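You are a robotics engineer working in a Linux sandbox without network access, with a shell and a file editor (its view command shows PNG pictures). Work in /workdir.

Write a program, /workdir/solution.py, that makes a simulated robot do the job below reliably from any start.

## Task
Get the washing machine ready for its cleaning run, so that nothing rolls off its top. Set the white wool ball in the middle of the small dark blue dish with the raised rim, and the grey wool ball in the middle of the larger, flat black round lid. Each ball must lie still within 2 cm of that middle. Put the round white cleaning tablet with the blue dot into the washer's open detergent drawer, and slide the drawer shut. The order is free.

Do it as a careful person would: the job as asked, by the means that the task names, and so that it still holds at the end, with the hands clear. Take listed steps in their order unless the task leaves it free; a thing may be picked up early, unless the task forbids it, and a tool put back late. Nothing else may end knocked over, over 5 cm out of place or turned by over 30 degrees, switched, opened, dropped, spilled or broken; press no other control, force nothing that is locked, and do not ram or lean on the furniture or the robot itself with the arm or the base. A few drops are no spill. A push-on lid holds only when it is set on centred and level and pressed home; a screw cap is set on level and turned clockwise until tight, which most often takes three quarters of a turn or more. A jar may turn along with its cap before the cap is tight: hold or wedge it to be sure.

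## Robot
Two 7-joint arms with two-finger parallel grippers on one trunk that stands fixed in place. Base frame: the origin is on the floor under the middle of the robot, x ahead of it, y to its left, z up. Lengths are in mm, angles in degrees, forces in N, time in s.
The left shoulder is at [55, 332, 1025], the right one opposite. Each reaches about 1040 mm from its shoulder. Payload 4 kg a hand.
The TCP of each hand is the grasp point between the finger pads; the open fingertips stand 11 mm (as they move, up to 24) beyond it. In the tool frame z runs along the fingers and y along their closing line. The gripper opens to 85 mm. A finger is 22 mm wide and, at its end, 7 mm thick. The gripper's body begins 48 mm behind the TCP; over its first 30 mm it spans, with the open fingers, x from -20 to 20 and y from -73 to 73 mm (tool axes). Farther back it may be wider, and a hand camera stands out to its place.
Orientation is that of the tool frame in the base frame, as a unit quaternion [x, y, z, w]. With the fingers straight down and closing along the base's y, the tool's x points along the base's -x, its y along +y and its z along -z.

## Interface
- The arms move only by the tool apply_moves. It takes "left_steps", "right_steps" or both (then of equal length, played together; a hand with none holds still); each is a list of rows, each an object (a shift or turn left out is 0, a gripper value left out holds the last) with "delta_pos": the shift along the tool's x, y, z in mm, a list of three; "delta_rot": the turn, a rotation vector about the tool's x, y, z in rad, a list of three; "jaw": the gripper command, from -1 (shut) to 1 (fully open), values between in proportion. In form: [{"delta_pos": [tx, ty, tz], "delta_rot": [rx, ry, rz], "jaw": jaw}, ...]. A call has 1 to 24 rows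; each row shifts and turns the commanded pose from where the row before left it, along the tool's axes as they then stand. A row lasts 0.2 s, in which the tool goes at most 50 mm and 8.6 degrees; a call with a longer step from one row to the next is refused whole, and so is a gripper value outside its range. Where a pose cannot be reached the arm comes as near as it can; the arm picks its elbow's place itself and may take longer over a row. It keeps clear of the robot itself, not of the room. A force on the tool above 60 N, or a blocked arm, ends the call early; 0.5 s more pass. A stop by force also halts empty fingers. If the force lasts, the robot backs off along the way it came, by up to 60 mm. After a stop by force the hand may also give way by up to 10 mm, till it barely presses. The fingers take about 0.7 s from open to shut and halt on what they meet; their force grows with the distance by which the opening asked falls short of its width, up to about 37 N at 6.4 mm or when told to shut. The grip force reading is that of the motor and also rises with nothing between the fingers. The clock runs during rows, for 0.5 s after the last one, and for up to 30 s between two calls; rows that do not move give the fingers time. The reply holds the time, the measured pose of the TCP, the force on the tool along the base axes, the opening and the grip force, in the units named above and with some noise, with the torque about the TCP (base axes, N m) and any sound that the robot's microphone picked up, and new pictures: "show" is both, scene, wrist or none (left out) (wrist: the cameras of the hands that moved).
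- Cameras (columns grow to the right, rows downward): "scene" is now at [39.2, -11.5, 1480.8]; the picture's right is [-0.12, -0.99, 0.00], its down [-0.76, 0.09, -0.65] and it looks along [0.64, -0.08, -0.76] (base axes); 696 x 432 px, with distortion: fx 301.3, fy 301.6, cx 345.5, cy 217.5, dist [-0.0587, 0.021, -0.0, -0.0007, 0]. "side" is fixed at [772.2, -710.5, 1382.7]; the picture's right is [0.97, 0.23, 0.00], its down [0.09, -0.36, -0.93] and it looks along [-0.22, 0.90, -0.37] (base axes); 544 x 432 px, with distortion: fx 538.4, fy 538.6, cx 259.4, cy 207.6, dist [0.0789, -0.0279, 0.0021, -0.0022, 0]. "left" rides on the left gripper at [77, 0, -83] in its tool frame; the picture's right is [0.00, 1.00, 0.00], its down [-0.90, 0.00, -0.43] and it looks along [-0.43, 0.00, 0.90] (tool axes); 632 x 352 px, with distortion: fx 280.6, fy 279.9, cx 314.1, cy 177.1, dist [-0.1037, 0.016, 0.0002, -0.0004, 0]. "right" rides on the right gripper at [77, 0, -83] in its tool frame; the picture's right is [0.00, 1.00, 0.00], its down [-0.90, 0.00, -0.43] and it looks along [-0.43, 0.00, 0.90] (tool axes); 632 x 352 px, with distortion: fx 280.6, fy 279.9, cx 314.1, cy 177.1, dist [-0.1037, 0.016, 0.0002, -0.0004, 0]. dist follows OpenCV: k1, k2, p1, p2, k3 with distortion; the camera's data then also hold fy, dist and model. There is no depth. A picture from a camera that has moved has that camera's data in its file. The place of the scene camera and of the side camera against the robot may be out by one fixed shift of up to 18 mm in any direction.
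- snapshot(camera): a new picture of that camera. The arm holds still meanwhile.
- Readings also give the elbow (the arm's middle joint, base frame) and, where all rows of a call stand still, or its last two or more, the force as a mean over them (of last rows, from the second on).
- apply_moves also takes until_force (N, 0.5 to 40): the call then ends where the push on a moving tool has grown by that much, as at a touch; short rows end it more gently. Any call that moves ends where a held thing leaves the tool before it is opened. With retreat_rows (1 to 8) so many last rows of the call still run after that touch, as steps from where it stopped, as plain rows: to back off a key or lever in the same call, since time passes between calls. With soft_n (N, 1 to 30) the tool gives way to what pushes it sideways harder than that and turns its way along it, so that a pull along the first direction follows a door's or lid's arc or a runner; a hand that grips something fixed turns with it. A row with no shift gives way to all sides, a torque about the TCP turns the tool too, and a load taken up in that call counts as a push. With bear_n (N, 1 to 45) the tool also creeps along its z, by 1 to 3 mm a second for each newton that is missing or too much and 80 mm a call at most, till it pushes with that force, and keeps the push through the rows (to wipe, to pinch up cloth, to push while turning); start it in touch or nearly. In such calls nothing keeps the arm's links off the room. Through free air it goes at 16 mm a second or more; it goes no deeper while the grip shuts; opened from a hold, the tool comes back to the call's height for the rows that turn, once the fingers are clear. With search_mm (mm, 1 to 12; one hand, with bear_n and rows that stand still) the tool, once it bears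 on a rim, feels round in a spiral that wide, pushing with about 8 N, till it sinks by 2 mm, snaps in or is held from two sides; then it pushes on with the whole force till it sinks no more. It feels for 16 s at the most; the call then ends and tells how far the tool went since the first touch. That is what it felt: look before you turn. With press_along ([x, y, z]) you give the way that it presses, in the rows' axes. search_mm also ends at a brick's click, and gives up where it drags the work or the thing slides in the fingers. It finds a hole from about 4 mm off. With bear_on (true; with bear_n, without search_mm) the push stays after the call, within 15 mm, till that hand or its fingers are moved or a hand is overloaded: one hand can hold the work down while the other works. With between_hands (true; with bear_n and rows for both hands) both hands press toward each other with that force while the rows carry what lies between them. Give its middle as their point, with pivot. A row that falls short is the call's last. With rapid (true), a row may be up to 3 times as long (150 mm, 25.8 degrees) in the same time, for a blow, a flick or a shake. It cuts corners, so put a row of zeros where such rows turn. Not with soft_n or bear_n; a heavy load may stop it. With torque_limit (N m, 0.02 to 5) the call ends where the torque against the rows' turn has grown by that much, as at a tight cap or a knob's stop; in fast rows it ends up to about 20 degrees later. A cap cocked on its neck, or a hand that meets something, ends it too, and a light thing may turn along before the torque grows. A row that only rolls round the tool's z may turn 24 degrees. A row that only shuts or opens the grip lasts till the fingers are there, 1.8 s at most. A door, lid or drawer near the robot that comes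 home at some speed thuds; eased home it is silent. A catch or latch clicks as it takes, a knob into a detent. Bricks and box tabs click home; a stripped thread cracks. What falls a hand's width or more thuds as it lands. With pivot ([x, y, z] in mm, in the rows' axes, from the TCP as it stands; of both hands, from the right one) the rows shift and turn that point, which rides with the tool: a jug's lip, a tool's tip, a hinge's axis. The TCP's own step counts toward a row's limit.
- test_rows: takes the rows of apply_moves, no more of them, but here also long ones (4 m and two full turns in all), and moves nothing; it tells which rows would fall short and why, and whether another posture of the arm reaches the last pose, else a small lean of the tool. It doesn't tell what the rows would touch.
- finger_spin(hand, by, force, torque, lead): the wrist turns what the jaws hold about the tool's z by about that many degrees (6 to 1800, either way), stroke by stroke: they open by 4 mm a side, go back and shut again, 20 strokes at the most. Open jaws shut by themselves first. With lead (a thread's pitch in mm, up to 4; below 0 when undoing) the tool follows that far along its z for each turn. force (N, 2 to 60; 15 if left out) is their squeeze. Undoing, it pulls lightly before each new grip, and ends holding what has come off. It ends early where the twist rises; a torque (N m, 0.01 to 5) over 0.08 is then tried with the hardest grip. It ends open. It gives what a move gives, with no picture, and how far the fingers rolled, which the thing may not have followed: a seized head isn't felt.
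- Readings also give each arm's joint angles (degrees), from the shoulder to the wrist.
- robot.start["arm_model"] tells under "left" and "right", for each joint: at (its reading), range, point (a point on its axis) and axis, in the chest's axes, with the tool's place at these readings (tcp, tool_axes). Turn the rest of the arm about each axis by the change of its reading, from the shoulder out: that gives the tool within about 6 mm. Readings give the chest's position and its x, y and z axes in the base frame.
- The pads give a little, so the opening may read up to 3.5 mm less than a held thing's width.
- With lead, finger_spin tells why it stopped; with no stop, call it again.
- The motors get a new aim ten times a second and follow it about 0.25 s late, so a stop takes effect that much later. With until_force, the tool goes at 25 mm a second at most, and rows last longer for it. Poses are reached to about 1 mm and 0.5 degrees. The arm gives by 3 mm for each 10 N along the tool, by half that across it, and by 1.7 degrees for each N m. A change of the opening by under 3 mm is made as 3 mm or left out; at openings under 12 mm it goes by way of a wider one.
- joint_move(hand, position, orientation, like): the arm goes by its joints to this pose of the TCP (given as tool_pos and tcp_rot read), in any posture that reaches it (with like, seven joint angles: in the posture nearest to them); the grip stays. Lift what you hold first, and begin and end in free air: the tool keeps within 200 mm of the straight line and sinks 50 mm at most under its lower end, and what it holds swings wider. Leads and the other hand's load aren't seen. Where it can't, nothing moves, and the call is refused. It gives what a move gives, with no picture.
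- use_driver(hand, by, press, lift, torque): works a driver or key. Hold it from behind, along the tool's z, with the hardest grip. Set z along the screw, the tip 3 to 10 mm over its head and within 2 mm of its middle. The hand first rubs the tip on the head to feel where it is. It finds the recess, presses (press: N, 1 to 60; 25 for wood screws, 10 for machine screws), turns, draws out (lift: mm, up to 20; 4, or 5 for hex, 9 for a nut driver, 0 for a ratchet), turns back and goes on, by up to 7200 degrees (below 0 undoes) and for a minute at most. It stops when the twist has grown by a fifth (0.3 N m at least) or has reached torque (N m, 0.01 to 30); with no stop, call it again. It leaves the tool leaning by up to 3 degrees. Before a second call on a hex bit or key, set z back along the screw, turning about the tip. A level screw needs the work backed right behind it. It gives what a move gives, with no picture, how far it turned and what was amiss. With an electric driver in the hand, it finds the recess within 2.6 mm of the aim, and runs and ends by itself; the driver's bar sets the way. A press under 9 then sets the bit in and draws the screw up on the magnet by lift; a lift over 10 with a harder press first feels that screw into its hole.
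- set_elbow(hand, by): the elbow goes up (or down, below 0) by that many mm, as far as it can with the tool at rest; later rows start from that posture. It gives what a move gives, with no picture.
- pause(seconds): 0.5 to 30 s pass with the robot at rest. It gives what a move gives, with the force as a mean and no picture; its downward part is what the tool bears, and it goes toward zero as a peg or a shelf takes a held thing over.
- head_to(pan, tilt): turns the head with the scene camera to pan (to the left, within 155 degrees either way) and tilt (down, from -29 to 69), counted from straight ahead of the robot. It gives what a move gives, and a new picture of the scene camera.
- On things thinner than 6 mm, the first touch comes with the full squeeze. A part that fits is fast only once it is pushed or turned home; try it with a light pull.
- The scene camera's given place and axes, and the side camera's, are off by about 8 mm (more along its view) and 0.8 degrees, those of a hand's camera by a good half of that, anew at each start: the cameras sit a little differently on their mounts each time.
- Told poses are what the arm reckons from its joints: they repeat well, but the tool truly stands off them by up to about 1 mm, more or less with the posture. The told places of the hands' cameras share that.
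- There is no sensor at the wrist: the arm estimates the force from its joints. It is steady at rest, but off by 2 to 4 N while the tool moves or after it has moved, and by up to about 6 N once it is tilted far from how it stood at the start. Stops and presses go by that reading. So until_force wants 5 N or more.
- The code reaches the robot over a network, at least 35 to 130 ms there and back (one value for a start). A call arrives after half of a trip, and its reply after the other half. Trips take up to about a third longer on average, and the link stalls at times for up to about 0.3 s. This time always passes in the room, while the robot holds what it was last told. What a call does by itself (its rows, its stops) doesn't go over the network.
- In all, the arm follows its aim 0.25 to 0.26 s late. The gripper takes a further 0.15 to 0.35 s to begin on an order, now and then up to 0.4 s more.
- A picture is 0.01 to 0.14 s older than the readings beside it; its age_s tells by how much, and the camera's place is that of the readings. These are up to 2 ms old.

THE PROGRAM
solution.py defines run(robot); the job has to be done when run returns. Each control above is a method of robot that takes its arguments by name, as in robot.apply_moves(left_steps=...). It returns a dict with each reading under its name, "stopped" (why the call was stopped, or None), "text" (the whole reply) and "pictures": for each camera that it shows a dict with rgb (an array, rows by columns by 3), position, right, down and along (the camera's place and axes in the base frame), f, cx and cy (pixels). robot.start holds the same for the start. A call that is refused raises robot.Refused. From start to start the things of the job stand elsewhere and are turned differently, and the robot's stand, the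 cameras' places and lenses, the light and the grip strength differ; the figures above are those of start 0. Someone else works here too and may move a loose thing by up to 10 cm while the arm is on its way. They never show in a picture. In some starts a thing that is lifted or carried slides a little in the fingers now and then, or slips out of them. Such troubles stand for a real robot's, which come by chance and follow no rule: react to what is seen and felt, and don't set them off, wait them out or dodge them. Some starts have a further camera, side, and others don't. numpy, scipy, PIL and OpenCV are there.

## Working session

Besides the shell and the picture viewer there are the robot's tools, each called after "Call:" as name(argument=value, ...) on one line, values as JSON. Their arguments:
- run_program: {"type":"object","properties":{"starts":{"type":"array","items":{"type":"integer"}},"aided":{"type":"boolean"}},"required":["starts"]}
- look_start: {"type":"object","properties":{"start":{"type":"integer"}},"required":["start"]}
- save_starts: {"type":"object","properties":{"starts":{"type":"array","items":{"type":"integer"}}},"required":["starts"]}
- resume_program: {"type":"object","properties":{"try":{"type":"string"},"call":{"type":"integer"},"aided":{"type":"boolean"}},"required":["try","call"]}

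Start 0 reads:
t: 0.0
left_tool_pos: [349.2, 299.1, 1229.9]
left_tcp_rot: [-0.001, 1.0, 0.002, 0.0]
left_force: [0.0, 0.0, 0.0]
left_moment: [0.0, 0.0, 0.0]
left_width: 85.3
left_gripper_force: 0.1
left_joint angles: [-70.7, 12.9, -97.3, 72.3, 13.7, 108.9, 157.6]
left_elbow: [77.0, 417.1, 1436.0]
right_tool_pos: [367.3, -81.4, 1192.1]
right_tcp_rot: [0.0, 1.0, 0.0, 0.0]
right_force: [0.0, 0.0, 0.0]
right_moment: [0.0, 0.0, 0.0]
right_width: 85.3
right_gripper_force: 0.0
right_joint angles: [38.4, 12.0, -0.4, 66.0, 0.1, 101.9, 141.1]
right_elbow: [131.9, -280.0, 1435.8]
chest position: [-0.0, 0.0, 1024.8]
chest axes: [[1.0, 0.0, 0.0], [0.0, 1.0, 0.0], [0.0, 0.0, 1.0]]
head pan, tilt: [-6.9, 49.6]
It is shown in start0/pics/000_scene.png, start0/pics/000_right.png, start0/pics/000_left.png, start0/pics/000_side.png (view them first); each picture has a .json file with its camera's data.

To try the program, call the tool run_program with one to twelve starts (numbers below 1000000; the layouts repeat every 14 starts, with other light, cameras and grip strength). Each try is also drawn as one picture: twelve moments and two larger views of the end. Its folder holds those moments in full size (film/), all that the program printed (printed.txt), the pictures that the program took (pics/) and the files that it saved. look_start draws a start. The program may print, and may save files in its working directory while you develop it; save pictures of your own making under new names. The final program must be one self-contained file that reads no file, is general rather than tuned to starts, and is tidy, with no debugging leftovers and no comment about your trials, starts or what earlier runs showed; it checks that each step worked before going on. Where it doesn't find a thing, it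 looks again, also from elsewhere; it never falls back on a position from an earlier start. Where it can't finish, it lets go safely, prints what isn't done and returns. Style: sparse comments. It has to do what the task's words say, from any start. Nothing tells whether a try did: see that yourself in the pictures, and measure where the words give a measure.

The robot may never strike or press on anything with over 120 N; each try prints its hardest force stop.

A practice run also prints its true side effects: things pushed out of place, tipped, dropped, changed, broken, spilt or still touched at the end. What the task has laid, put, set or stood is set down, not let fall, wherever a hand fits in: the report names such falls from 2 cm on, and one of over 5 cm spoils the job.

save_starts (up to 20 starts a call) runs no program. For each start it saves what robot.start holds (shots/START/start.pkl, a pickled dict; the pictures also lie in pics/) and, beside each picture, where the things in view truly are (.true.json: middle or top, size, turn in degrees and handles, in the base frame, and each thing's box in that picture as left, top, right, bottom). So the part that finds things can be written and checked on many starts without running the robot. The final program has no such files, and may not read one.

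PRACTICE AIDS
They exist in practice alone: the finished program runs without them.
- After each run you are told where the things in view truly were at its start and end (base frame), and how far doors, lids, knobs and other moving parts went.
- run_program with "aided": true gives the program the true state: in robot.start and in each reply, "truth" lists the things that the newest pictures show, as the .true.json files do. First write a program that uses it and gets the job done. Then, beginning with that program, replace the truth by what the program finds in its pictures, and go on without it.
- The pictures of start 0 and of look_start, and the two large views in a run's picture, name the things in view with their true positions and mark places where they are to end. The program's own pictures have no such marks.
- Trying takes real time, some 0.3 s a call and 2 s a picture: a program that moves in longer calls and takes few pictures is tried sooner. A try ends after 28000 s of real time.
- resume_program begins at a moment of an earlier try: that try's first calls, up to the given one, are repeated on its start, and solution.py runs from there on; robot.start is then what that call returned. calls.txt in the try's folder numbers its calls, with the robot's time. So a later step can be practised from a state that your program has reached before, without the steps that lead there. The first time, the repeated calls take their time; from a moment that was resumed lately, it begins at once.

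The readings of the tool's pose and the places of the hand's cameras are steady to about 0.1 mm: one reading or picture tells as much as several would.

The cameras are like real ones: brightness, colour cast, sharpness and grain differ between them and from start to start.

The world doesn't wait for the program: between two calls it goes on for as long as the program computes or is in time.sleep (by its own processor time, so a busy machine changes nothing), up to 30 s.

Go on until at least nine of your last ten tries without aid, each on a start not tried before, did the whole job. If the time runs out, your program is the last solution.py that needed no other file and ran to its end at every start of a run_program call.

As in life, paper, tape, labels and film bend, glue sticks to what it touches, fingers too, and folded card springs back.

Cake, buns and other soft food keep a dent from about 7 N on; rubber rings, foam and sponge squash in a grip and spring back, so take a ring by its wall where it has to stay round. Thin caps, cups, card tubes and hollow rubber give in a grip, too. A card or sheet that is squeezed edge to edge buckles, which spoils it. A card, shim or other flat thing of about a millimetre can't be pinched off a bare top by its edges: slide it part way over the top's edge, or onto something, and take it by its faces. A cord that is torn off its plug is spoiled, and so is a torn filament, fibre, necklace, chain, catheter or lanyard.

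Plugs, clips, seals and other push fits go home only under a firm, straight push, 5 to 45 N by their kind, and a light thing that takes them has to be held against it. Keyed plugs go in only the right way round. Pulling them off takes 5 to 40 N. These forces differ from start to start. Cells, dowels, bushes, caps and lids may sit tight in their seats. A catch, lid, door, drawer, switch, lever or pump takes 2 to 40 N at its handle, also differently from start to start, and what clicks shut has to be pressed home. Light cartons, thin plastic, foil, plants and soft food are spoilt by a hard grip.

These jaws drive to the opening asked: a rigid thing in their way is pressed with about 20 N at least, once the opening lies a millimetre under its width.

```bash
cd /workdir; ls -laR . | head -60; cat start0/pics/*.json; nproc; free -g; python3 -c "import sys,cv2,scipy,numpy;print(sys.version,cv2.__version__,scipy.__version__,numpy.__version__)"
```

```text
.:
total 16
drwxr-xr-x  4 agent agent 4096 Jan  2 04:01 .
drwxr-xr-x 22 root  root  4096 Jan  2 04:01 ..
drwxr-xr-x  2 agent agent 4096 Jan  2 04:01 pics
drwxr-xr-x  3 agent agent 4096 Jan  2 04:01 start0

./pics:
total 8
drwxr-xr-x 2 agent agent 4096 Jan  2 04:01 .
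drwxr-xr-x 4 agent agent 4096 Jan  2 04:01 ..

./start0:
total 12
drwxr-xr-x 3 agent agent 4096 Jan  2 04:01 .
drwxr-xr-x 4 agent agent 4096 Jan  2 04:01 ..
drwxr-xr-x 2 agent agent 4096 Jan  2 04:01 pics

./start0/pics:
total 1492
drwxr-xr-x 2 agent agent   4096 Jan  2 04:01 .
drwxr-xr-x 3 agent agent   4096 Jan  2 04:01 ..
-rw-r--r-- 1 agent agent    270 Jan  1  1970 000_left.json
-rw-r--r-- 1 agent agent 358105 Jan  1  1970 000_left.png
-rw-r--r-- 1 agent agent    269 Jan  1  1970 000_right.json
-rw-r--r-- 1 agent agent 333404 Jan  1  1970 000_right.png
-rw-r--r-- 1 agent agent    271 Jan  1  1970 000_scene.json
-rw-r--r-- 1 agent agent 471047 Jan  1  1970 000_scene.png
-rw-r--r-- 1 agent agent    273 Jan  1  1970 000_side.json
-rw-r--r-- 1 agent agent 331179 Jan  1  1970 000_side.png
{"position": [271.5, 297.6, 1313.8], "right": [-0.0009, 1.0, 0.004], "down": [0.9022, -0.0009, 0.4313], "along": [0.4313, 0.004, -0.9022], "f": 280.6, "cx": 314.1, "cy": 177.1, "fy": 279.9, "dist": [-0.1037, 0.016, 0.0002, -0.0004, 0], "model": "radial", "age_s": 0.042}{"position": [289.1, -79.9, 1276.2], "right": [0.0013, 1.0, 0.0015], "down": [0.902, -0.0019, 0.4317], "along": [0.4317, 0.0008, -0.902], "f": 280.6, "cx": 314.1, "cy": 177.1, "fy": 279.9, "dist": [-0.1037, 0.016, 0.0002, -0.0004, 0], "model": "radial", "age_s": 0.019}{"position": [39.2, -11.5, 1480.8], "right": [-0.1196, -0.9928, 0.0], "down": [-0.7561, 0.0911, -0.6481], "along": [0.6435, -0.0775, -0.7615], "f": 301.3, "cx": 345.5, "cy": 217.5, "fy": 301.6, "dist": [-0.0587, 0.021, -0.0, -0.0007, 0], "model": "radial", "age_s": 0.03}{"position": [772.2, -710.5, 1382.7], "right": [0.972, 0.2348, 0.0], "down": [0.0872, -0.361, -0.9285], "along": [-0.2181, 0.9025, -0.3714], "f": 538.4, "cx": 259.4, "cy": 207.6, "fy": 538.6,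 "dist": [0.0789, -0.0279, 0.0021, -0.0022, 0], "model": "radial", "age_s": 0.127}2
               total        used        free      shared  buff/cache   available
Mem:               3           0           3           0           0           3
Swap:              0           0           0
3.13.15 (main, Aug  5 2026, 12:25:43) [GCC 15.3.0] 4.12.0 1.16.1 2.3.5
```

View /workdir/start0/pics/000_scene.png

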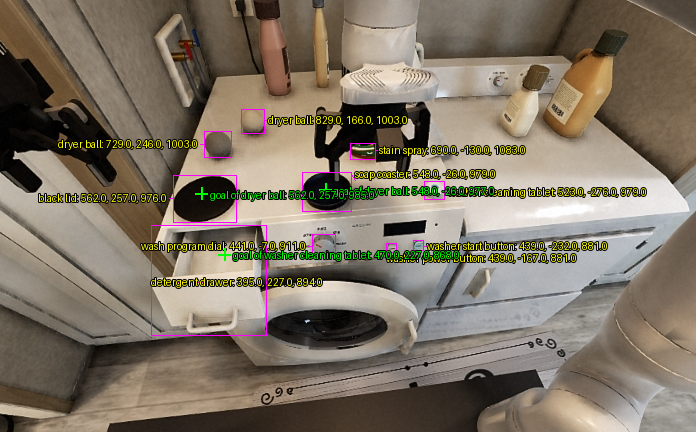

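View /workdir/start0/pics/000_right.png

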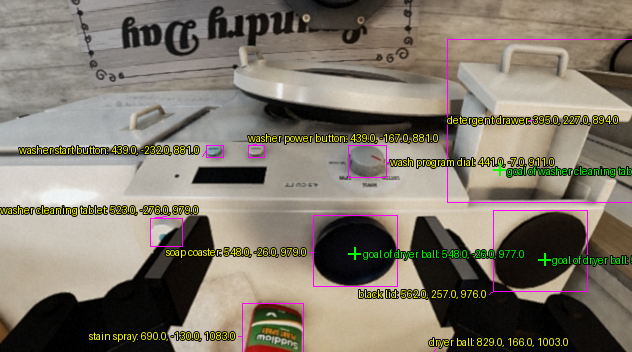

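View /workdir/start0/pics/000_left.png

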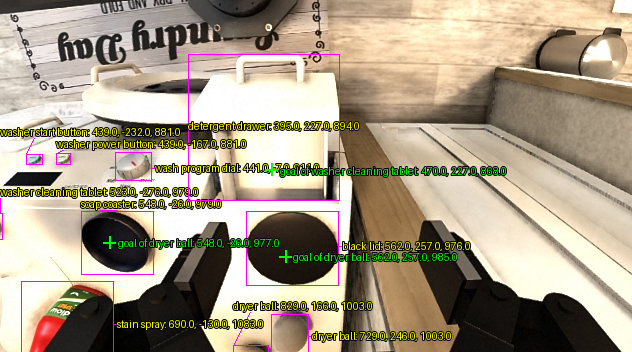

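View /workdir/start0/pics/000_side.png

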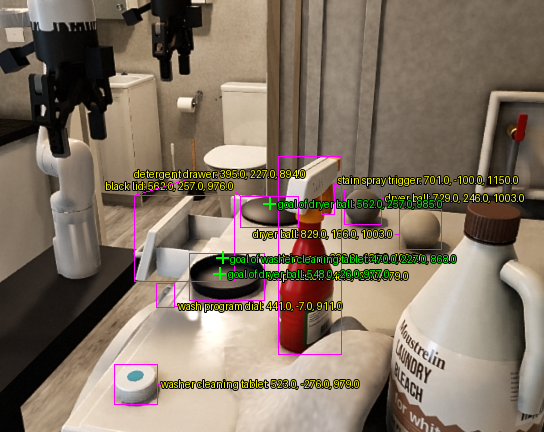

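Call:
save_starts(starts=[0,1,2,3,4,5,6,7,8,9,10,11,12,13,14,15,16,17,18,19])

```text
shots/0: start.pkl, pics/000_scene.true.json, pics/000_right.true.json, pics/000_left.true.json, pics/000_side.true.json
shots/1: start.pkl, pics/000_scene.true.json, pics/000_right.true.json, pics/000_left.true.json, pics/000_side.true.json
shots/2: start.pkl, pics/000_scene.true.json, pics/000_right.true.json, pics/000_left.true.json, pics/000_side.true.json
shots/3: start.pkl, pics/000_scene.true.json, pics/000_right.true.json, pics/000_left.true.json, pics/000_side.true.json
shots/4: start.pkl, pics/000_scene.true.json, pics/000_right.true.json, pics/000_left.true.json, pics/000_side.true.json
shots/5: start.pkl, pics/000_scene.true.json, pics/000_right.true.json, pics/000_left.true.json, pics/000_side.true.json
shots/6: start.pkl, pics/000_scene.true.json, pics/000_right.true.json, pics/000_left.true.json, pics/000_side.true.json
shots/7: start.pkl, pics/000_scene.true.json, pics/000_right.true.json, pics/000_left.true.json, pics/000_side.true.json
shots/8: start.pkl, pics/000_scene.true.json, pics/000_right.true.json, pics/000_left.true.json, pics/000_side.true.json
shots/9: start.pkl, pics/000_scene.true.json, pics/000_right.true.json, pics/000_left.true.json, pics/000_side.true.json
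shots/10: start.pkl, pics/000_scene.true.json, pics/000_right.true.json, pics/000_left.true.json, pics/000_side.true.json
shots/11: start.pkl, pics/000_scene.true.json, pics/000_right.true.json, pics/000_left.true.json, pics/000_side.true.json
shots/12: start.pkl, pics/000_scene.true.json, pics/000_right.true.json, pics/000_left.true.json, pics/000_side.true.json
shots/13: start.pkl, pics/000_scene.true.json, pics/000_right.true.json, pics/000_left.true.json, pics/000_side.true.json
shots/14: start.pkl, pics/000_scene.true.json, pics/000_right.true.json, pics/000_left.true.json, pics/000_side.true.json
shots/15: start.pkl, pics/000_scene.true.json, pics/000_right.true.json, pics/000_left.true.json, pics/000_side.true.json
shots/16: start.pkl, pics/000_scene.true.json, pics/000_right.true.json, pics/000_left.true.json, pics/000_side.true.json
shots/17: start.pkl, pics/000_scene.true.json, pics/000_right.true.json, pics/000_left.true.json, pics/000_side.true.json
shots/18: start.pkl, pics/000_scene.true.json, pics/000_right.true.json, pics/000_left.true.json, pics/000_side.true.json
shots/19: start.pkl, pics/000_scene.true.json, pics/000_right.true.json, pics/000_left.true.json, pics/000_side.true.json
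```

```bash
cd /workdir; ls shots/0 shots/0/pics; cat shots/0/pics/000_scene.true.json; echo; python3 -c "
import pickle
s=pickle.load(open('shots/0/start.pkl','rb'))
for k,v in s.items():
    if k=='pictures':
        for c,p in v.items(): print(c,{a:(b if a!='rgb' else b.shape) for a,b in p.items()})
    else: print(k,':',v)
"
```

```text
shots/0:
pics
start.pkl

shots/0/pics:
000_left.json
000_left.png
000_left.true.json
000_right.json
000_right.png
000_right.true.json
000_scene.json
000_scene.png
000_scene.true.json
000_side.json
000_side.png
000_side.true.json
{"time_s": 0.0, "things": [{"name": "dryer ball", "centre": [829.0, 166.0, 1003.0], "size": [66.0, 66.0, 66.0], "yaw": 116.0, "tilt": 0, "foot_top_z": [970.0, 1036.0], "box": [241, 109, 264, 133]}, {"name": "soap coaster", "centre": [548.0, -26.0, 979.0], "size": [112.0, 112.0, 18.0], "yaw": 173.0, "tilt": 0, "foot_top_z": [970.0, 988.0], "box": [302, 172, 351, 211]}, {"name": "dryer ball", "centre": [729.0, 246.0, 1003.0], "size": [66.0, 66.0, 66.0], "yaw": -171.0, "tilt": 0, "foot_top_z": [970.0, 1036.0], "box": [204, 131, 231, 157]}, {"name": "black lid", "centre": [562.0, 257.0, 976.0], "size": [144.0, 144.0, 12.0], "yaw": 132.0, "tilt": 0, "foot_top_z": [970.0, 982.0], "box": [173, 175, 236, 222]}, {"name": "washer cleaning tablet", "centre": [523.0, -276.0, 979.0], "size": [44.0, 43.0, 18.0], "yaw": -6.0, "tilt": 0, "foot_top_z": [970.0, 988.0], "box": [424, 181, 444, 199]}, {"name": "detergent drawer", "top": [470.0, 227.0, 868.0], "size": [220.0, 150.0], "yaw": 0.0}, {"name": "detergent drawer", "centre": [395.0, 227.0, 894.0], "handles": [[286.0, 228.0, 880.0]], "moves": "slides", "axis": [-1.0, 0.0, 0.0], "now": 125.0, "shut_open": [0.0, 170.0], "box": [151, 225, 266, 335]}, {"name": "wash program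 dial", "centre": [441.0, -7.0, 911.0], "handles": [[439.0, -7.0, 912.0]], "moves": "turns", "axis": [0.95, 0.0, -0.31], "pivot": [452.0, -7.0, 908.0], "now": 50.0, "shut_open": [0.0, 200.0], "box": [312, 234, 335, 257]}, {"name": "washer power button", "centre": [439.0, -167.0, 881.0], "handles": [[435.0, -167.0, 882.0]], "moves": "slides", "axis": [0.95, 0.0, -0.31], "now": -0.0, "shut_open": [0.0, 4.0], "box": [386, 243, 396, 252]}, {"name": "stain spray trigger", "centre": [701.0, -100.0, 1150.0], "handles": [[703.0, -94.0, 1145.0]], "moves": "turns", "axis": [-0.94, 0.34, 0.0], "pivot": [699.0, -104.0, 1173.0], "now": -0.0, "shut_open": [0.0, 20.0]}, {"name": "stain spray", "centre": [690.0, -130.0, 1083.0], "size": [99.0, 52.0, 225.0], "yaw": -110.0, "tilt": 1, "foot_top_z": [970.0, 1196.0], "box": [350, 143, 375, 159]}, {"name": "washer start button", "centre": [439.0, -232.0, 881.0], "handles": [[435.0, -232.0, 882.0]], "moves": "slides", "axis": [0.95, 0.0, -0.31], "now": -0.0, "shut_open": [0.0, 4.0], "box": [413, 240, 423, 250]}]}
stopped : None
text : t: 0.0
left_tool_pos: [349.2, 299.1, 1229.9]
left_tcp_rot: [-0.001, 1.0, 0.002, 0.0]
left_force: [0.0, 0.0, 0.0]
left_moment: [0.0, 0.0, 0.0]
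left_width: 85.3
left_gripper_force: 0.1
left_joint angles: [-70.7, 12.9, -97.3, 72.3, 13.7, 108.9, 157.6]
left_elbow: [77.0, 417.1, 1436.0]
right_tool_pos: [367.3, -81.4, 1192.1]
right_tcp_rot: [0.0, 1.0, 0.0, 0.0]
right_force: [0.0, 0.0, 0.0]
right_moment: [0.0, 0.0, 0.0]
right_width: 85.3
right_gripper_force: 0.0
right_joint angles: [38.4, 12.0, -0.4, 66.0, 0.1, 101.9, 141.1]
right_elbow: [131.9, -280.0, 1435.8]
chest position: [-0.0, 0.0, 1024.8]
chest axes: [[1.0, 0.0, 0.0], [0.0, 1.0, 0.0], [0.0, 0.0, 1.0]]
head pan, tilt: [-6.9, 49.6]
t : 0.0
left_tool_pos : [349.2, 299.1, 1229.9]
left_tcp_rot : [-0.001, 1.0, 0.002, 0.0]
left_force : [0.0, 0.0, 0.0]
left_moment : [0.0, 0.0, 0.0]
left_width : 85.3
left_gripper_force : 0.1
left_joint angles : [-70.7, 12.9, -97.3, 72.3, 13.7, 108.9, 157.6]
left_elbow : [77.0, 417.1, 1436.0]
right_tool_pos : [367.3, -81.4, 1192.1]
right_tcp_rot : [0.0, 1.0, 0.0, 0.0]
right_force : [0.0, 0.0, 0.0]
right_moment : [0.0, 0.0, 0.0]
right_width : 85.3
right_gripper_force : 0.0
right_joint angles : [38.4, 12.0, -0.4, 66.0, 0.1, 101.9, 141.1]
right_elbow : [131.9, -280.0, 1435.8]
chest position : [-0.0, 0.0, 1024.8]
chest axes : [[1.0, 0.0, 0.0], [0.0, 1.0, 0.0], [0.0, 0.0, 1.0]]
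head pan, tilt : [-6.9, 49.6]
scene {'position': array([  39.2,  -11.5, 1480.8]), 'right': array([-0.1196, -0.9928,  0.    ]), 'down': array([-0.7561,  0.0911, -0.6481]), 'along': array([ 0.6435, -0.0775, -0.7615]), 'f': 301.3, 'cx': 345.5, 'cy': 217.5, 'fy': 301.6, 'dist': array([-0.0587,  0.021 , -0.    , -0.0007,  0.    ]), 'model': 'radial', 'age_s': 0.03, 'rgb': (432, 696, 3)}
right {'position': array([ 289.1,  -79.9, 1276.2]), 'right': array([0.0013, 1.    , 0.0015]), 'down': array([ 0.902 , -0.0019,  0.4317]), 'along': array([ 4.317e-01,  8.000e-04, -9.020e-01]), 'f': 280.6, 'cx': 314.1, 'cy': 177.1, 'fy': 279.9, 'dist': array([-0.1037,  0.016 ,  0.0002, -0.0004,  0.    ]), 'model': 'radial', 'age_s': 0.019, 'rgb': (352, 632, 3)}
left {'position': array([ 271.5,  297.6, 1313.8]), 'right': array([-9.e-04,  1.e+00,  4.e-03]), 'down': array([ 9.022e-01, -9.000e-04,  4.313e-01]), 'along': array([ 0.4313,  0.004 , -0.9022]), 'f': 280.6, 'cx': 314.1, 'cy': 177.1, 'fy': 279.9, 'dist': array([-0.1037,  0.016 ,  0.0002, -0.0004,  0.    ]), 'model': 'radial', 'age_s': 0.042, 'rgb': (352, 632, 3)}
side {'position': array([ 772.2, -710.5, 1382.7]), 'right': array([0.972 , 0.2348, 0.    ]), 'down': array([ 0.0872, -0.361 , -0.9285]), 'along': array([-0.2181,  0.9025, -0.3714]), 'f': 538.4, 'cx': 259.4, 'cy': 207.6, 'fy': 538.6, 'dist': array([ 0.0789, -0.0279,  0.0021, -0.0022,  0.    ]), 'model': 'radial', 'age_s': 0.127, 'rgb': (432, 544, 3)}
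arm_model : {'left': {'at': [-70.67, 12.94, -97.29, 72.31, 13.73, 108.93, 157.57], 'range': [[-175.0, 175.0], [-126.0, 126.0], [-175.0, 175.0], [2.0, 145.0], [-175.0, 175.0], [-117.0, 117.0], [-175.0, 175.0]], 'point': [[60.0, 330.0, -128.4], [54.9, 331.8, 0.0], [64.5, 378.3, 205.0], [77.3, 417.3, 411.5], [256.9, 336.7, 480.3], [349.6, 298.4, 514.5], [349.5, 298.7, 347.1]], 'axis': [[0.0, 0.0, -1.0], [-0.9436, 0.331, 0.0], [0.0741, 0.2113, 0.9746], [0.4398, 0.8702, -0.2221], [0.8752, -0.3598, 0.3232], [0.3795, 0.9252, 0.0025], [-0.0002, 0.0028, -1.0]], 'slides': [False, False, False, False, False, False, False], 'tcp': [349.4, 299.1, 205.0], 'tool_axes': [[-1.0, -0.0022, 0.0002], [-0.0022, 1.0, 0.0028], [-0.0002, 0.0028, -1.0]]}, 'right': {'at': [38.43, 12.01, -0.45, 66.02, 0.08, 101.95, 141.15], 'range': [[-175.0, 175.0], [-126.0, 126.0], [-175.0, 175.0], [2.0, 145.0], [-175.0, 175.0], [-117.0, 117.0], [-175.0, 175.0]], 'point': [[60.0, -330.0, -128.4], [63.3, -334.2, 0.0], [101.6, -312.0, 205.8], [131.9, -279.8, 411.6], [286.7, -147.0, 454.8], [367.3, -81.8, 476.8], [367.2, -81.6, 309.3]], 'axis': [[0.0, 0.0, 1.0], [-0.6215, 0.7834, 0.0], [-0.163, -0.1293, -0.9781], [-0.6275, 0.7786, 0.0016], [-0.7619, -0.6136, -0.2075], [-0.6273, 0.7788, 0.0003], [-0.0002, -0.0006, 1.0]], 'slides': [False, False, False, False, False, False, False], 'tcp': [367.2, -81.5, 167.3], 'tool_axes': [[-1.0, 0.0, -0.0002], [0.0, 1.0, 0.0006], [0.0002, 0.0006, -1.0]]}}
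```

```bash
cd /workdir; mkdir -p dev; cat > dev/summ.py <<'E'
import json,pickle,glob,sys
for i in map(int,sys.argv[1:]):
    s=pickle.load(open(f'shots/{i}/start.pkl','rb'))
    print('==',i,list(s['pictures']),s['left_tool_pos'],s['right_tool_pos'],s['head pan, tilt'],s['chest position'],s['pictures']['scene']['position'],s['pictures']['scene']['f'],s['pictures']['left']['f'],s['pictures']['left']['rgb'].shape,s['pictures']['scene']['rgb'].shape)
    seen=set()
    for f in glob.glob(f'shots/{i}/pics/*.true.json'):
        for t in json.load(open(f))['things']:
            t.pop('box',None)
            k=json.dumps(t)
            if k in seen: continue
            seen.add(k)
    for k in sorted(seen):
        t=json.loads(k)
        if 'button' in t['name'] or 'trigger' in t['name']: continue
        print('   ',t.pop('name'),*[f'{a}={b}' for a,b in t.items() if a not in('moves','tilt','pivot')])
E
python3 dev/summ.py 0 1 2 3 4 5 6 7 8 9 10 11 12 13 14 15
```

```text
== 0 ['scene', 'right', 'left', 'side'] [349.2, 299.1, 1229.9] [367.3, -81.4, 1192.1] [-6.9, 49.6] [-0.0, 0.0, 1024.8] [  39.2  -11.5 1480.8] 301.3 280.6 (352, 632, 3) (432, 696, 3)
    black lid centre=[562.0, 257.0, 976.0] size=[144.0, 144.0, 12.0] yaw=132.0 foot_top_z=[970.0, 982.0]
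    detergent drawer centre=[395.0, 227.0, 894.0] handles=[[286.0, 228.0, 880.0]] axis=[-1.0, 0.0, 0.0] now=125.0 shut_open=[0.0, 170.0]
    detergent drawer top=[470.0, 227.0, 868.0] size=[220.0, 150.0] yaw=0.0
    dryer ball centre=[729.0, 246.0, 1003.0] size=[66.0, 66.0, 66.0] yaw=-171.0 foot_top_z=[970.0, 1036.0]
    dryer ball centre=[829.0, 166.0, 1003.0] size=[66.0, 66.0, 66.0] yaw=116.0 foot_top_z=[970.0, 1036.0]
    soap coaster centre=[548.0, -26.0, 979.0] size=[112.0, 112.0, 18.0] yaw=173.0 foot_top_z=[970.0, 988.0]
    stain spray centre=[690.0, -130.0, 1083.0] size=[99.0, 52.0, 225.0] yaw=-110.0 foot_top_z=[970.0, 1196.0]
    wash program dial centre=[441.0, -7.0, 911.0] handles=[[439.0, -7.0, 912.0]] axis=[0.95, 0.0, -0.31] now=50.0 shut_open=[0.0, 200.0]
    washer cleaning tablet centre=[523.0, -276.0, 979.0] size=[44.0, 43.0, 18.0] yaw=-6.0 foot_top_z=[970.0, 988.0]
== 1 ['scene', 'right', 'left', 'side'] [390.1, 243.7, 1192.1] [365.4, -90.4, 1214.3] [-6.0, 47.6] [-0.1, 0.1, 1024.7] [  41.8  -10.2 1484.2] 323.1 280.6 (352, 632, 3) (432, 696, 3)
    black lid centre=[663.0, 185.0, 976.0] size=[144.0, 144.0, 12.0] yaw=74.0 foot_top_z=[970.0, 982.0]
    detergent drawer centre=[445.0, 177.0, 894.0] handles=[[336.0, 178.0, 880.0]] axis=[-1.0, 0.0, 0.0] now=125.0 shut_open=[0.0, 170.0]
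    detergent drawer top=[520.0, 177.0, 868.0] size=[220.0, 150.0] yaw=0.0
    dryer ball centre=[851.0, 219.0, 1003.0] size=[66.0, 66.0, 66.0] yaw=-80.0 foot_top_z=[970.0, 1036.0]
    dryer ball centre=[907.0, -40.0, 1003.0] size=[66.0, 66.0, 66.0] yaw=89.0 foot_top_z=[970.0, 1036.0]
    soap coaster centre=[589.0, -39.0, 979.0] size=[112.0, 112.0, 18.0] yaw=-56.0 foot_top_z=[970.0, 988.0]
    stain spray centre=[740.0, -180.0, 1083.0] size=[99.0, 52.0, 225.0] yaw=-110.0 foot_top_z=[970.0, 1196.0]
    wash program dial centre=[491.0, -57.0, 911.0] handles=[[489.0, -57.0, 912.0]] axis=[0.95, 0.0, -0.31] now=50.0 shut_open=[0.0, 200.0]
    washer cleaning tablet centre=[586.0, -332.0, 979.0] size=[44.0, 43.0, 18.0] yaw=-83.0 foot_top_z=[970.0, 988.0]
== 2 ['scene', 'right', 'left', 'side'] [324.0, 191.2, 1192.1] [365.7, -89.3, 1192.3] [13.3, 45.0] [0.2, 0.0, 1024.8] [  42.7   23.4 1488.6] 366.8 280.6 (352, 632, 3) (432, 696, 3)
    black lid centre=[555.0, 235.0, 976.0] size=[144.0, 144.0, 12.0] yaw=1.0 foot_top_z=[970.0, 982.0]
    detergent drawer centre=[395.0, 227.0, 894.0] handles=[[286.0, 228.0, 880.0]] axis=[-1.0, 0.0, 0.0] now=125.0 shut_open=[0.0, 170.0]
    detergent drawer top=[470.0, 227.0, 868.0] size=[220.0, 150.0] yaw=0.0
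    dryer ball centre=[937.0, -27.0, 1003.0] size=[66.0, 66.0, 66.0] yaw=-119.0 foot_top_z=[970.0, 1036.0]
    dryer ball centre=[961.0, 195.0, 1003.0] size=[66.0, 66.0, 66.0] yaw=33.0 foot_top_z=[970.0, 1036.0]
    soap coaster centre=[542.0, -2.0, 979.0] size=[112.0, 112.0, 18.0] yaw=84.0 foot_top_z=[970.0, 988.0]
    stain spray centre=[690.0, -130.0, 1083.0] size=[99.0, 52.0, 225.0] yaw=-110.0 foot_top_z=[970.0, 1196.0]
    wash program dial centre=[441.0, -7.0, 911.0] handles=[[439.0, -7.0, 912.0]] axis=[0.95, 0.0, -0.31] now=50.0 shut_open=[0.0, 200.0]
    washer cleaning tablet centre=[537.0, -207.0, 979.0] size=[44.0, 43.0, 18.0] yaw=121.0 foot_top_z=[970.0, 988.0]
== 3 ['scene', 'right', 'left', 'side'] [379.0, 260.5, 1191.8] [358.4, -113.3, 1213.1] [-6.3, 53.0] [-0.2, 0.1, 1024.8] [  34.7  -10.  1475.1] 320.9 280.6 (352, 632, 3) (432, 696, 3)
    black lid centre=[626.0, 199.0, 976.0] size=[144.0, 144.0, 12.0] yaw=-175.0 foot_top_z=[970.0, 982.0]
    detergent drawer centre=[395.0, 177.0, 894.0] handles=[[286.0, 178.0, 880.0]] axis=[-1.0, 0.0, 0.0] now=125.0 shut_open=[0.0, 170.0]
    detergent drawer top=[470.0, 177.0, 868.0] size=[220.0, 150.0] yaw=0.0
    dryer ball centre=[779.0, 229.0, 1003.0] size=[66.0, 66.0, 66.0] yaw=-130.0 foot_top_z=[970.0, 1036.0]
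    dryer ball centre=[803.0, -101.0, 1003.0] size=[66.0, 66.0, 66.0] yaw=-45.0 foot_top_z=[970.0, 1036.0]
    soap coaster centre=[560.0, -34.0, 979.0] size=[112.0, 112.0, 18.0] yaw=4.0 foot_top_z=[970.0, 988.0]
    stain spray centre=[690.0, -180.0, 1083.0] size=[99.0, 52.0, 225.0] yaw=-110.0 foot_top_z=[970.0, 1196.0]
    wash program dial centre=[441.0, -57.0, 911.0] handles=[[439.0, -57.0, 912.0]] axis=[0.95, 0.0, -0.31] now=50.0 shut_open=[0.0, 200.0]
    washer cleaning tablet centre=[556.0, -167.0, 979.0] size=[44.0, 43.0, 18.0] yaw=-73.0 foot_top_z=[970.0, 988.0]
== 4 ['scene', 'right', 'left', 'side'] [346.3, 145.8, 1222.0] [330.4, -552.2, 1191.9] [4.1, 49.1] [0.0, -0.1, 1024.8] [  40.3    6.8 1481.6] 299.7 280.6 (352, 632, 3) (432, 696, 3)
    black lid centre=[557.0, 217.0, 976.0] size=[144.0, 144.0, 12.0] yaw=-75.0 foot_top_z=[970.0, 982.0]
    detergent drawer centre=[395.0, 177.0, 894.0] handles=[[286.0, 178.0, 880.0]] axis=[-1.0, 0.0, 0.0] now=125.0 shut_open=[0.0, 170.0]
    detergent drawer top=[470.0, 177.0, 868.0] size=[220.0, 150.0] yaw=0.0
    dryer ball centre=[813.0, 120.0, 1003.0] size=[66.0, 66.0, 66.0] yaw=-78.0 foot_top_z=[970.0, 1036.0]
    dryer ball centre=[892.0, -153.0, 1003.0] size=[66.0, 66.0, 66.0] yaw=80.0 foot_top_z=[970.0, 1036.0]
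    soap coaster centre=[520.0, -77.0, 979.0] size=[112.0, 112.0, 18.0] yaw=-169.0 foot_top_z=[970.0, 988.0]
    wash program dial centre=[441.0, -57.0, 911.0] handles=[[439.0, -57.0, 912.0]] axis=[0.95, 0.0, -0.31] now=50.0 shut_open=[0.0, 200.0]
    washer cleaning tablet centre=[543.0, -344.0, 979.0] size=[44.0, 43.0, 18.0] yaw=-150.0 foot_top_z=[970.0, 988.0]
== 5 ['scene', 'right', 'left', 'side'] [323.8, 191.5, 1192.2] [354.2, -125.9, 1231.6] [9.2, 44.3] [-0.1, -0.2, 1024.6] [  44.9   16.4 1489.9] 299.5 280.6 (352, 632, 3) (432, 696, 3)
    black lid centre=[615.0, 178.0, 976.0] size=[144.0, 144.0, 12.0] yaw=-160.0 foot_top_z=[970.0, 982.0]
    detergent drawer centre=[445.0, 177.0, 894.0] handles=[[336.0, 178.0, 880.0]] axis=[-1.0, 0.0, 0.0] now=125.0 shut_open=[0.0, 170.0]
    detergent drawer top=[520.0, 177.0, 868.0] size=[220.0, 150.0] yaw=0.0
    dryer ball centre=[790.0, 238.0, 1003.0] size=[66.0, 66.0, 66.0] yaw=165.0 foot_top_z=[970.0, 1036.0]
    dryer ball centre=[959.0, -5.0, 1003.0] size=[66.0, 66.0, 66.0] yaw=-90.0 foot_top_z=[970.0, 1036.0]
    soap coaster centre=[578.0, -68.0, 979.0] size=[112.0, 112.0, 18.0] yaw=2.0 foot_top_z=[970.0, 988.0]
    stain spray centre=[740.0, -180.0, 1083.0] size=[99.0, 52.0, 225.0] yaw=-110.0 foot_top_z=[970.0, 1196.0]
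    wash program dial centre=[491.0, -57.0, 911.0] handles=[[489.0, -57.0, 912.0]] axis=[0.95, 0.0, -0.31] now=50.0 shut_open=[0.0, 200.0]
    washer cleaning tablet centre=[594.0, -351.0, 979.0] size=[44.0, 43.0, 18.0] yaw=-85.0 foot_top_z=[970.0, 988.0]
== 6 ['scene', 'right', 'left', 'side'] [363.4, 281.5, 1192.1] [371.6, -57.1, 1192.0] [12.7, 43.5] [-0.0, 0.2, 1024.9] [  44.6   22.7 1491.3] 353.8 280.6 (352, 632, 3) (432, 696, 3)
    black lid centre=[610.0, 259.0, 976.0] size=[144.0, 144.0, 12.0] yaw=112.0 foot_top_z=[970.0, 982.0]
    detergent drawer centre=[445.0, 227.0, 894.0] handles=[[336.0, 228.0, 880.0]] axis=[-1.0, 0.0, 0.0] now=125.0 shut_open=[0.0, 170.0]
    detergent drawer top=[520.0, 227.0, 868.0] size=[220.0, 150.0] yaw=0.0
    dryer ball centre=[802.0, 282.0, 1003.0] size=[66.0, 66.0, 66.0] yaw=-115.0 foot_top_z=[970.0, 1036.0]
    dryer ball centre=[867.0, 171.0, 1003.0] size=[66.0, 66.0, 66.0] yaw=-86.0 foot_top_z=[970.0, 1036.0]
    soap coaster centre=[579.0, -1.0, 979.0] size=[112.0, 112.0, 18.0] yaw=101.0 foot_top_z=[970.0, 988.0]
    stain spray centre=[740.0, -130.0, 1083.0] size=[99.0, 52.0, 225.0] yaw=-110.0 foot_top_z=[970.0, 1196.0]
    wash program dial centre=[491.0, -7.0, 911.0] handles=[[489.0, -7.0, 912.0]] axis=[0.95, 0.0, -0.31] now=50.0 shut_open=[0.0, 200.0]
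    washer cleaning tablet centre=[609.0, -293.0, 979.0] size=[44.0, 43.0, 18.0] yaw=-65.0 foot_top_z=[970.0, 988.0]
== 7 ['scene', 'right', 'left', 'side'] [341.5, 158.7, 1192.4] [342.8, -536.2, 1191.7] [7.9, 51.3] [-0.1, -0.0, 1024.9] [  36.7   12.9 1477.9] 303.7 280.6 (352, 632, 3) (432, 696, 3)
    black lid centre=[539.0, 185.0, 976.0] size=[144.0, 144.0, 12.0] yaw=-3.0 foot_top_z=[970.0, 982.0]
    detergent drawer centre=[395.0, 177.0, 894.0] handles=[[286.0, 178.0, 880.0]] axis=[-1.0, 0.0, 0.0] now=125.0 shut_open=[0.0, 170.0]
    detergent drawer top=[470.0, 177.0, 868.0] size=[220.0, 150.0] yaw=0.0
    dryer ball centre=[797.0, 141.0, 1003.0] size=[66.0, 66.0, 66.0] yaw=-98.0 foot_top_z=[970.0, 1036.0]
    dryer ball centre=[924.0, -170.0, 1003.0] size=[66.0, 66.0, 66.0] yaw=-77.0 foot_top_z=[970.0, 1036.0]
    soap coaster centre=[800.0, -30.0, 979.0] size=[112.0, 112.0, 18.0] yaw=-114.0 foot_top_z=[970.0, 988.0]
    wash program dial centre=[441.0, -57.0, 911.0] handles=[[439.0, -57.0, 912.0]] axis=[0.95, 0.0, -0.31] now=50.0 shut_open=[0.0, 200.0]
    washer cleaning tablet centre=[565.0, -62.0, 979.0] size=[44.0, 43.0, 18.0] yaw=-42.0 foot_top_z=[970.0, 988.0]
== 8 ['scene', 'right', 'left', 'side'] [316.5, 203.1, 1225.2] [348.8, -140.0, 1192.3] [-8.8, 51.2] [0.2, -0.2, 1024.7] [  36.7  -14.4 1478.2] 345.9 280.6 (352, 632, 3) (432, 696, 3)
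    black lid centre=[618.0, 165.0, 976.0] size=[144.0, 144.0, 12.0] yaw=-108.0 foot_top_z=[970.0, 982.0]
    detergent drawer centre=[445.0, 177.0, 894.0] handles=[[336.0, 178.0, 880.0]] axis=[-1.0, 0.0, 0.0] now=125.0 shut_open=[0.0, 170.0]
    detergent drawer top=[520.0, 177.0, 868.0] size=[220.0, 150.0] yaw=0.0
    dryer ball centre=[778.0, 254.0, 1003.0] size=[66.0, 66.0, 66.0] yaw=92.0 foot_top_z=[970.0, 1036.0]
    dryer ball centre=[861.0, -34.0, 1003.0] size=[66.0, 66.0, 66.0] yaw=146.0 foot_top_z=[970.0, 1036.0]
    soap coaster centre=[713.0, -45.0, 979.0] size=[112.0, 112.0, 18.0] yaw=-1.0 foot_top_z=[970.0, 988.0]
    stain spray centre=[740.0, -180.0, 1083.0] size=[99.0, 52.0, 225.0] yaw=-110.0 foot_top_z=[970.0, 1196.0]
    wash program dial centre=[491.0, -57.0, 911.0] handles=[[489.0, -57.0, 912.0]] axis=[0.95, 0.0, -0.31] now=50.0 shut_open=[0.0, 200.0]
    washer cleaning tablet centre=[596.0, -317.0, 979.0] size=[44.0, 43.0, 18.0] yaw=66.0 foot_top_z=[970.0, 988.0]
== 9 ['scene', 'right', 'left', 'side'] [323.0, 192.7, 1191.9] [363.0, -99.1, 1223.1] [6.0, 44.8] [-0.0, -0.1, 1024.9] [  45.2   10.6 1489.2] 313.0 280.6 (352, 632, 3) (432, 696, 3)
    black lid centre=[578.0, 212.0, 976.0] size=[144.0, 144.0, 12.0] yaw=145.0 foot_top_z=[970.0, 982.0]
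    detergent drawer centre=[395.0, 227.0, 894.0] handles=[[286.0, 228.0, 880.0]] axis=[-1.0, 0.0, 0.0] now=125.0 shut_open=[0.0, 170.0]
    detergent drawer top=[470.0, 227.0, 868.0] size=[220.0, 150.0] yaw=0.0
    dryer ball centre=[783.0, 259.0, 1003.0] size=[66.0, 66.0, 66.0] yaw=-135.0 foot_top_z=[970.0, 1036.0]
    dryer ball centre=[858.0, 135.0, 1003.0] size=[66.0, 66.0, 66.0] yaw=150.0 foot_top_z=[970.0, 1036.0]
    soap coaster centre=[547.0, -28.0, 979.0] size=[112.0, 112.0, 18.0] yaw=173.0 foot_top_z=[970.0, 988.0]
    stain spray centre=[690.0, -130.0, 1083.0] size=[99.0, 52.0, 225.0] yaw=-110.0 foot_top_z=[970.0, 1196.0]
    wash program dial centre=[441.0, -7.0, 911.0] handles=[[439.0, -7.0, 912.0]] axis=[0.95, 0.0, -0.31] now=50.0 shut_open=[0.0, 200.0]
    washer cleaning tablet centre=[545.0, -212.0, 979.0] size=[44.0, 43.0, 18.0] yaw=-109.0 foot_top_z=[970.0, 988.0]
== 10 ['scene', 'right', 'left', 'side'] [344.4, 152.0, 1191.9] [345.7, -148.1, 1192.1] [4.5, 46.9] [-0.1, 0.2, 1024.8] [  43.     7.9 1485.4] 345.4 280.6 (352, 632, 3) (432, 696, 3)
    black lid centre=[648.0, 142.0, 976.0] size=[144.0, 144.0, 12.0] yaw=-150.0 foot_top_z=[970.0, 982.0]
    detergent drawer centre=[445.0, 127.0, 894.0] handles=[[336.0, 128.0, 880.0]] axis=[-1.0, 0.0, 0.0] now=125.0 shut_open=[0.0, 170.0]
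    detergent drawer top=[520.0, 127.0, 868.0] size=[220.0, 150.0] yaw=0.0
    dryer ball centre=[889.0, 120.0, 1003.0] size=[66.0, 66.0, 66.0] yaw=-153.0 foot_top_z=[970.0, 1036.0]
    dryer ball centre=[911.0, -30.0, 1003.0] size=[66.0, 66.0, 66.0] yaw=-68.0 foot_top_z=[970.0, 1036.0]
    soap coaster centre=[616.0, -55.0, 979.0] size=[112.0, 112.0, 18.0] yaw=-180.0 foot_top_z=[970.0, 988.0]
    stain spray centre=[740.0, -230.0, 1083.0] size=[99.0, 52.0, 225.0] yaw=-110.0 foot_top_z=[970.0, 1196.0]
    wash program dial centre=[491.0, -107.0, 911.0] handles=[[489.0, -107.0, 912.0]] axis=[0.95, 0.0, -0.31] now=50.0 shut_open=[0.0, 200.0]
    washer cleaning tablet centre=[569.0, -212.0, 979.0] size=[44.0, 43.0, 18.0] yaw=157.0 foot_top_z=[970.0, 988.0]
== 11 ['scene', 'right', 'left', 'side'] [322.0, 194.1, 1191.9] [352.5, -130.9, 1192.0] [2.7, 45.7] [-0.0, 0.1, 1024.8] [  44.5    4.7 1487.4] 375.6 280.6 (352, 632, 3) (432, 696, 3)
    black lid centre=[597.0, 158.0, 976.0] size=[144.0, 144.0, 12.0] yaw=-130.0 foot_top_z=[970.0, 982.0]
    detergent drawer centre=[395.0, 177.0, 894.0] handles=[[286.0, 178.0, 880.0]] axis=[-1.0, 0.0, 0.0] now=125.0 shut_open=[0.0, 170.0]
    detergent drawer top=[470.0, 177.0, 868.0] size=[220.0, 150.0] yaw=0.0
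    dryer ball centre=[759.0, 187.0, 1003.0] size=[66.0, 66.0, 66.0] yaw=-16.0 foot_top_z=[970.0, 1036.0]
    dryer ball centre=[974.0, -77.0, 1003.0] size=[66.0, 66.0, 66.0] yaw=83.0 foot_top_z=[970.0, 1036.0]
    soap coaster centre=[806.0, -83.0, 979.0] size=[112.0, 112.0, 18.0] yaw=176.0 foot_top_z=[970.0, 988.0]
    stain spray centre=[690.0, -180.0, 1083.0] size=[99.0, 52.0, 225.0] yaw=-110.0 foot_top_z=[970.0, 1196.0]
    wash program dial centre=[441.0, -57.0, 911.0] handles=[[439.0, -57.0, 912.0]] axis=[0.95, 0.0, -0.31] now=50.0 shut_open=[0.0, 200.0]
    washer cleaning tablet centre=[536.0, -351.0, 979.0] size=[44.0, 43.0, 18.0] yaw=-126.0 foot_top_z=[970.0, 988.0]
== 12 ['scene', 'right', 'left', 'side'] [324.9, 189.1, 1191.8] [360.0, -107.2, 1232.5] [0.9, 44.0] [-0.2, -0.1, 1024.6] [  46.6    1.6 1490.5] 327.0 280.6 (352, 632, 3) (432, 696, 3)
    black lid centre=[597.0, 216.0, 976.0] size=[144.0, 144.0, 12.0] yaw=-109.0 foot_top_z=[970.0, 982.0]
    detergent drawer centre=[395.0, 177.0, 894.0] handles=[[286.0, 178.0, 880.0]] axis=[-1.0, 0.0, 0.0] now=125.0 shut_open=[0.0, 170.0]
    detergent drawer top=[470.0, 177.0, 868.0] size=[220.0, 150.0] yaw=0.0
    dryer ball centre=[789.0, -34.0, 1003.0] size=[66.0, 66.0, 66.0] yaw=-174.0 foot_top_z=[970.0, 1036.0]
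    dryer ball centre=[808.0, 113.0, 1003.0] size=[66.0, 66.0, 66.0] yaw=-51.0 foot_top_z=[970.0, 1036.0]
    soap coaster centre=[539.0, -66.0, 979.0] size=[112.0, 112.0, 18.0] yaw=133.0 foot_top_z=[970.0, 988.0]
    stain spray centre=[690.0, -180.0, 1083.0] size=[99.0, 52.0, 225.0] yaw=-110.0 foot_top_z=[970.0, 1196.0]
    wash program dial centre=[441.0, -57.0, 911.0] handles=[[439.0, -57.0, 912.0]] axis=[0.95, 0.0, -0.31] now=50.0 shut_open=[0.0, 200.0]
    washer cleaning tablet centre=[508.0, -215.0, 979.0] size=[44.0, 43.0, 18.0] yaw=-25.0 foot_top_z=[970.0, 988.0]
== 13 ['scene', 'right', 'left', 'side'] [364.1, 281.0, 1219.1] [464.0, -580.5, 1192.4] [10.9, 46.5] [0.2, 0.1, 1024.7] [  41.9   18.9 1486. ] 366.9 280.6 (352, 632, 3) (432, 696, 3)
    black lid centre=[575.0, 166.0, 976.0] size=[144.0, 144.0, 12.0] yaw=-166.0 foot_top_z=[970.0, 982.0]
    detergent drawer centre=[395.0, 227.0, 894.0] handles=[[286.0, 228.0, 880.0]] axis=[-1.0, 0.0, 0.0] now=125.0 shut_open=[0.0, 170.0]
    detergent drawer top=[470.0, 227.0, 868.0] size=[220.0, 150.0] yaw=0.0
    dryer ball centre=[776.0, 188.0, 1003.0] size=[66.0, 66.0, 66.0] yaw=113.0 foot_top_z=[970.0, 1036.0]
    dryer ball centre=[799.0, -30.0, 1003.0] size=[66.0, 66.0, 66.0] yaw=-43.0 foot_top_z=[970.0, 1036.0]
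    fabric rinse bottle centre=[850.0, -670.0, 1009.0] size=[108.0, 67.0, 198.0] yaw=0.0 foot_top_z=[910.0, 1108.0]
    soap coaster centre=[528.0, -3.0, 979.0] size=[112.0, 112.0, 18.0] yaw=178.0 foot_top_z=[970.0, 988.0]
    wash program dial centre=[441.0, -7.0, 911.0] handles=[[439.0, -7.0, 912.0]] axis=[0.95, 0.0, -0.31] now=50.0 shut_open=[0.0, 200.0]
    washer cleaning tablet centre=[557.0, -120.0, 979.0] size=[44.0, 43.0, 18.0] yaw=-171.0 foot_top_z=[970.0, 988.0]
== 14 ['scene', 'right', 'left', 'side'] [379.3, 260.2, 1192.2] [458.2, -40.0, 1192.1] [0.9, 48.8] [-0.1, 0.0, 1024.8] [  40.8    1.5 1482.1] 289.4 280.6 (352, 632, 3) (432, 696, 3)
    black lid centre=[562.0, 257.0, 976.0] size=[144.0, 144.0, 12.0] yaw=132.0 foot_top_z=[970.0, 982.0]
    detergent drawer centre=[395.0, 227.0, 894.0] handles=[[286.0, 228.0, 880.0]] axis=[-1.0, 0.0, 0.0] now=125.0 shut_open=[0.0, 170.0]
    detergent drawer top=[470.0, 227.0, 868.0] size=[220.0, 150.0] yaw=0.0
    dryer ball centre=[729.0, 246.0, 1003.0] size=[66.0, 66.0, 66.0] yaw=-171.0 foot_top_z=[970.0, 1036.0]
    dryer ball centre=[829.0, 166.0, 1003.0] size=[66.0, 66.0, 66.0] yaw=116.0 foot_top_z=[970.0, 1036.0]
    soap coaster centre=[548.0, -26.0, 979.0] size=[112.0, 112.0, 18.0] yaw=173.0 foot_top_z=[970.0, 988.0]
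    stain spray centre=[690.0, -130.0, 1083.0] size=[99.0, 52.0, 225.0] yaw=-110.0 foot_top_z=[970.0, 1196.0]
    wash program dial centre=[441.0, -7.0, 911.0] handles=[[439.0, -7.0, 912.0]] axis=[0.95, 0.0, -0.31] now=50.0 shut_open=[0.0, 200.0]
    washer cleaning tablet centre=[523.0, -276.0, 979.0] size=[44.0, 43.0, 18.0] yaw=-6.0 foot_top_z=[970.0, 988.0]
    white pressing cloth centre=[736.0, -252.0, 995.0] corners=[[815.0, -106.0, 971.0], [594.0, -184.0, 971.0], [705.0, -411.0, 937.0], [776.0, -371.0, 970.0]] top_z=1058.0 own_corners=[[705.0, -411.0, 937.0], [802.0, -261.0, 970.0], [815.0, -106.0, 971.0], [594.0, -184.0, 971.0]] lies_open=0.51
== 15 ['scene', 'right', 'left', 'side'] [319.5, 197.6, 1191.9] [364.0, -94.9, 1192.0] [7.4, 41.3] [-0.1, 0.2, 1024.8] [  48.6   13.6 1495.3] 329.6 280.6 (352, 632, 3) (432, 696, 3)
    black lid centre=[663.0, 185.0, 976.0] size=[144.0, 144.0, 12.0] yaw=74.0 foot_top_z=[970.0, 982.0]
    detergent drawer centre=[445.0, 177.0, 894.0] handles=[[336.0, 178.0, 880.0]] axis=[-1.0, 0.0, 0.0] now=125.0 shut_open=[0.0, 170.0]
    detergent drawer top=[520.0, 177.0, 868.0] size=[220.0, 150.0] yaw=0.0
    dryer ball centre=[851.0, 219.0, 1003.0] size=[66.0, 66.0, 66.0] yaw=-80.0 foot_top_z=[970.0, 1036.0]
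    dryer ball centre=[907.0, -40.0, 1003.0] size=[66.0, 66.0, 66.0] yaw=89.0 foot_top_z=[970.0, 1036.0]
    soap coaster centre=[589.0, -39.0, 979.0] size=[112.0, 112.0, 18.0] yaw=-56.0 foot_top_z=[970.0, 988.0]
    stain spray centre=[740.0, -180.0, 1083.0] size=[99.0, 52.0, 225.0] yaw=-110.0 foot_top_z=[970.0, 1196.0]
    wash program dial centre=[491.0, -57.0, 911.0] handles=[[489.0, -57.0, 912.0]] axis=[0.95, 0.0, -0.31] now=50.0 shut_open=[0.0, 200.0]
    washer cleaning tablet centre=[586.0, -332.0, 979.0] size=[44.0, 43.0, 18.0] yaw=-83.0 foot_top_z=[970.0, 988.0]
```

```bash
cd /workdir; cat > dev/mont.py <<'E'
import pickle,sys,cv2,numpy as np
cam=sys.argv[1]; out=sys.argv[2]; ims=[]
for i in map(int,sys.argv[3:]):
    s=pickle.load(open(f'shots/{i}/start.pkl','rb'))
    if cam not in s['pictures']: continue
    im=s['pictures'][cam]['rgb'][:,:,::-1].copy()
    cv2.putText(im,str(i),(5,20),0,0.7,(0,255,0),2); ims.append(im)
H=max(i.shape[0] for i in ims);W=max(i.shape[1] for i in ims)
ims=[cv2.copyMakeBorder(i,0,H-i.shape[0],0,W-i.shape[1],0) for i in ims]
while len(ims)%2: ims.append(ims[0]*0)
cv2.imwrite(out,np.vstack([np.hstack(ims[i:i+2]) for i in range(0,len(ims),2)]))
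E
python3 dev/mont.py scene dev/m0.png 0 1 2 3 4 5; python3 dev/mont.py scene dev/m1.png 6 7 8 9 10 11;python3 dev/mont.py scene dev/m2.png 12 13 14 15 16 17
```

```text
(no output)
```

View /workdir/dev/m0.png

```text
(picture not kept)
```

View /workdir/dev/m1.png

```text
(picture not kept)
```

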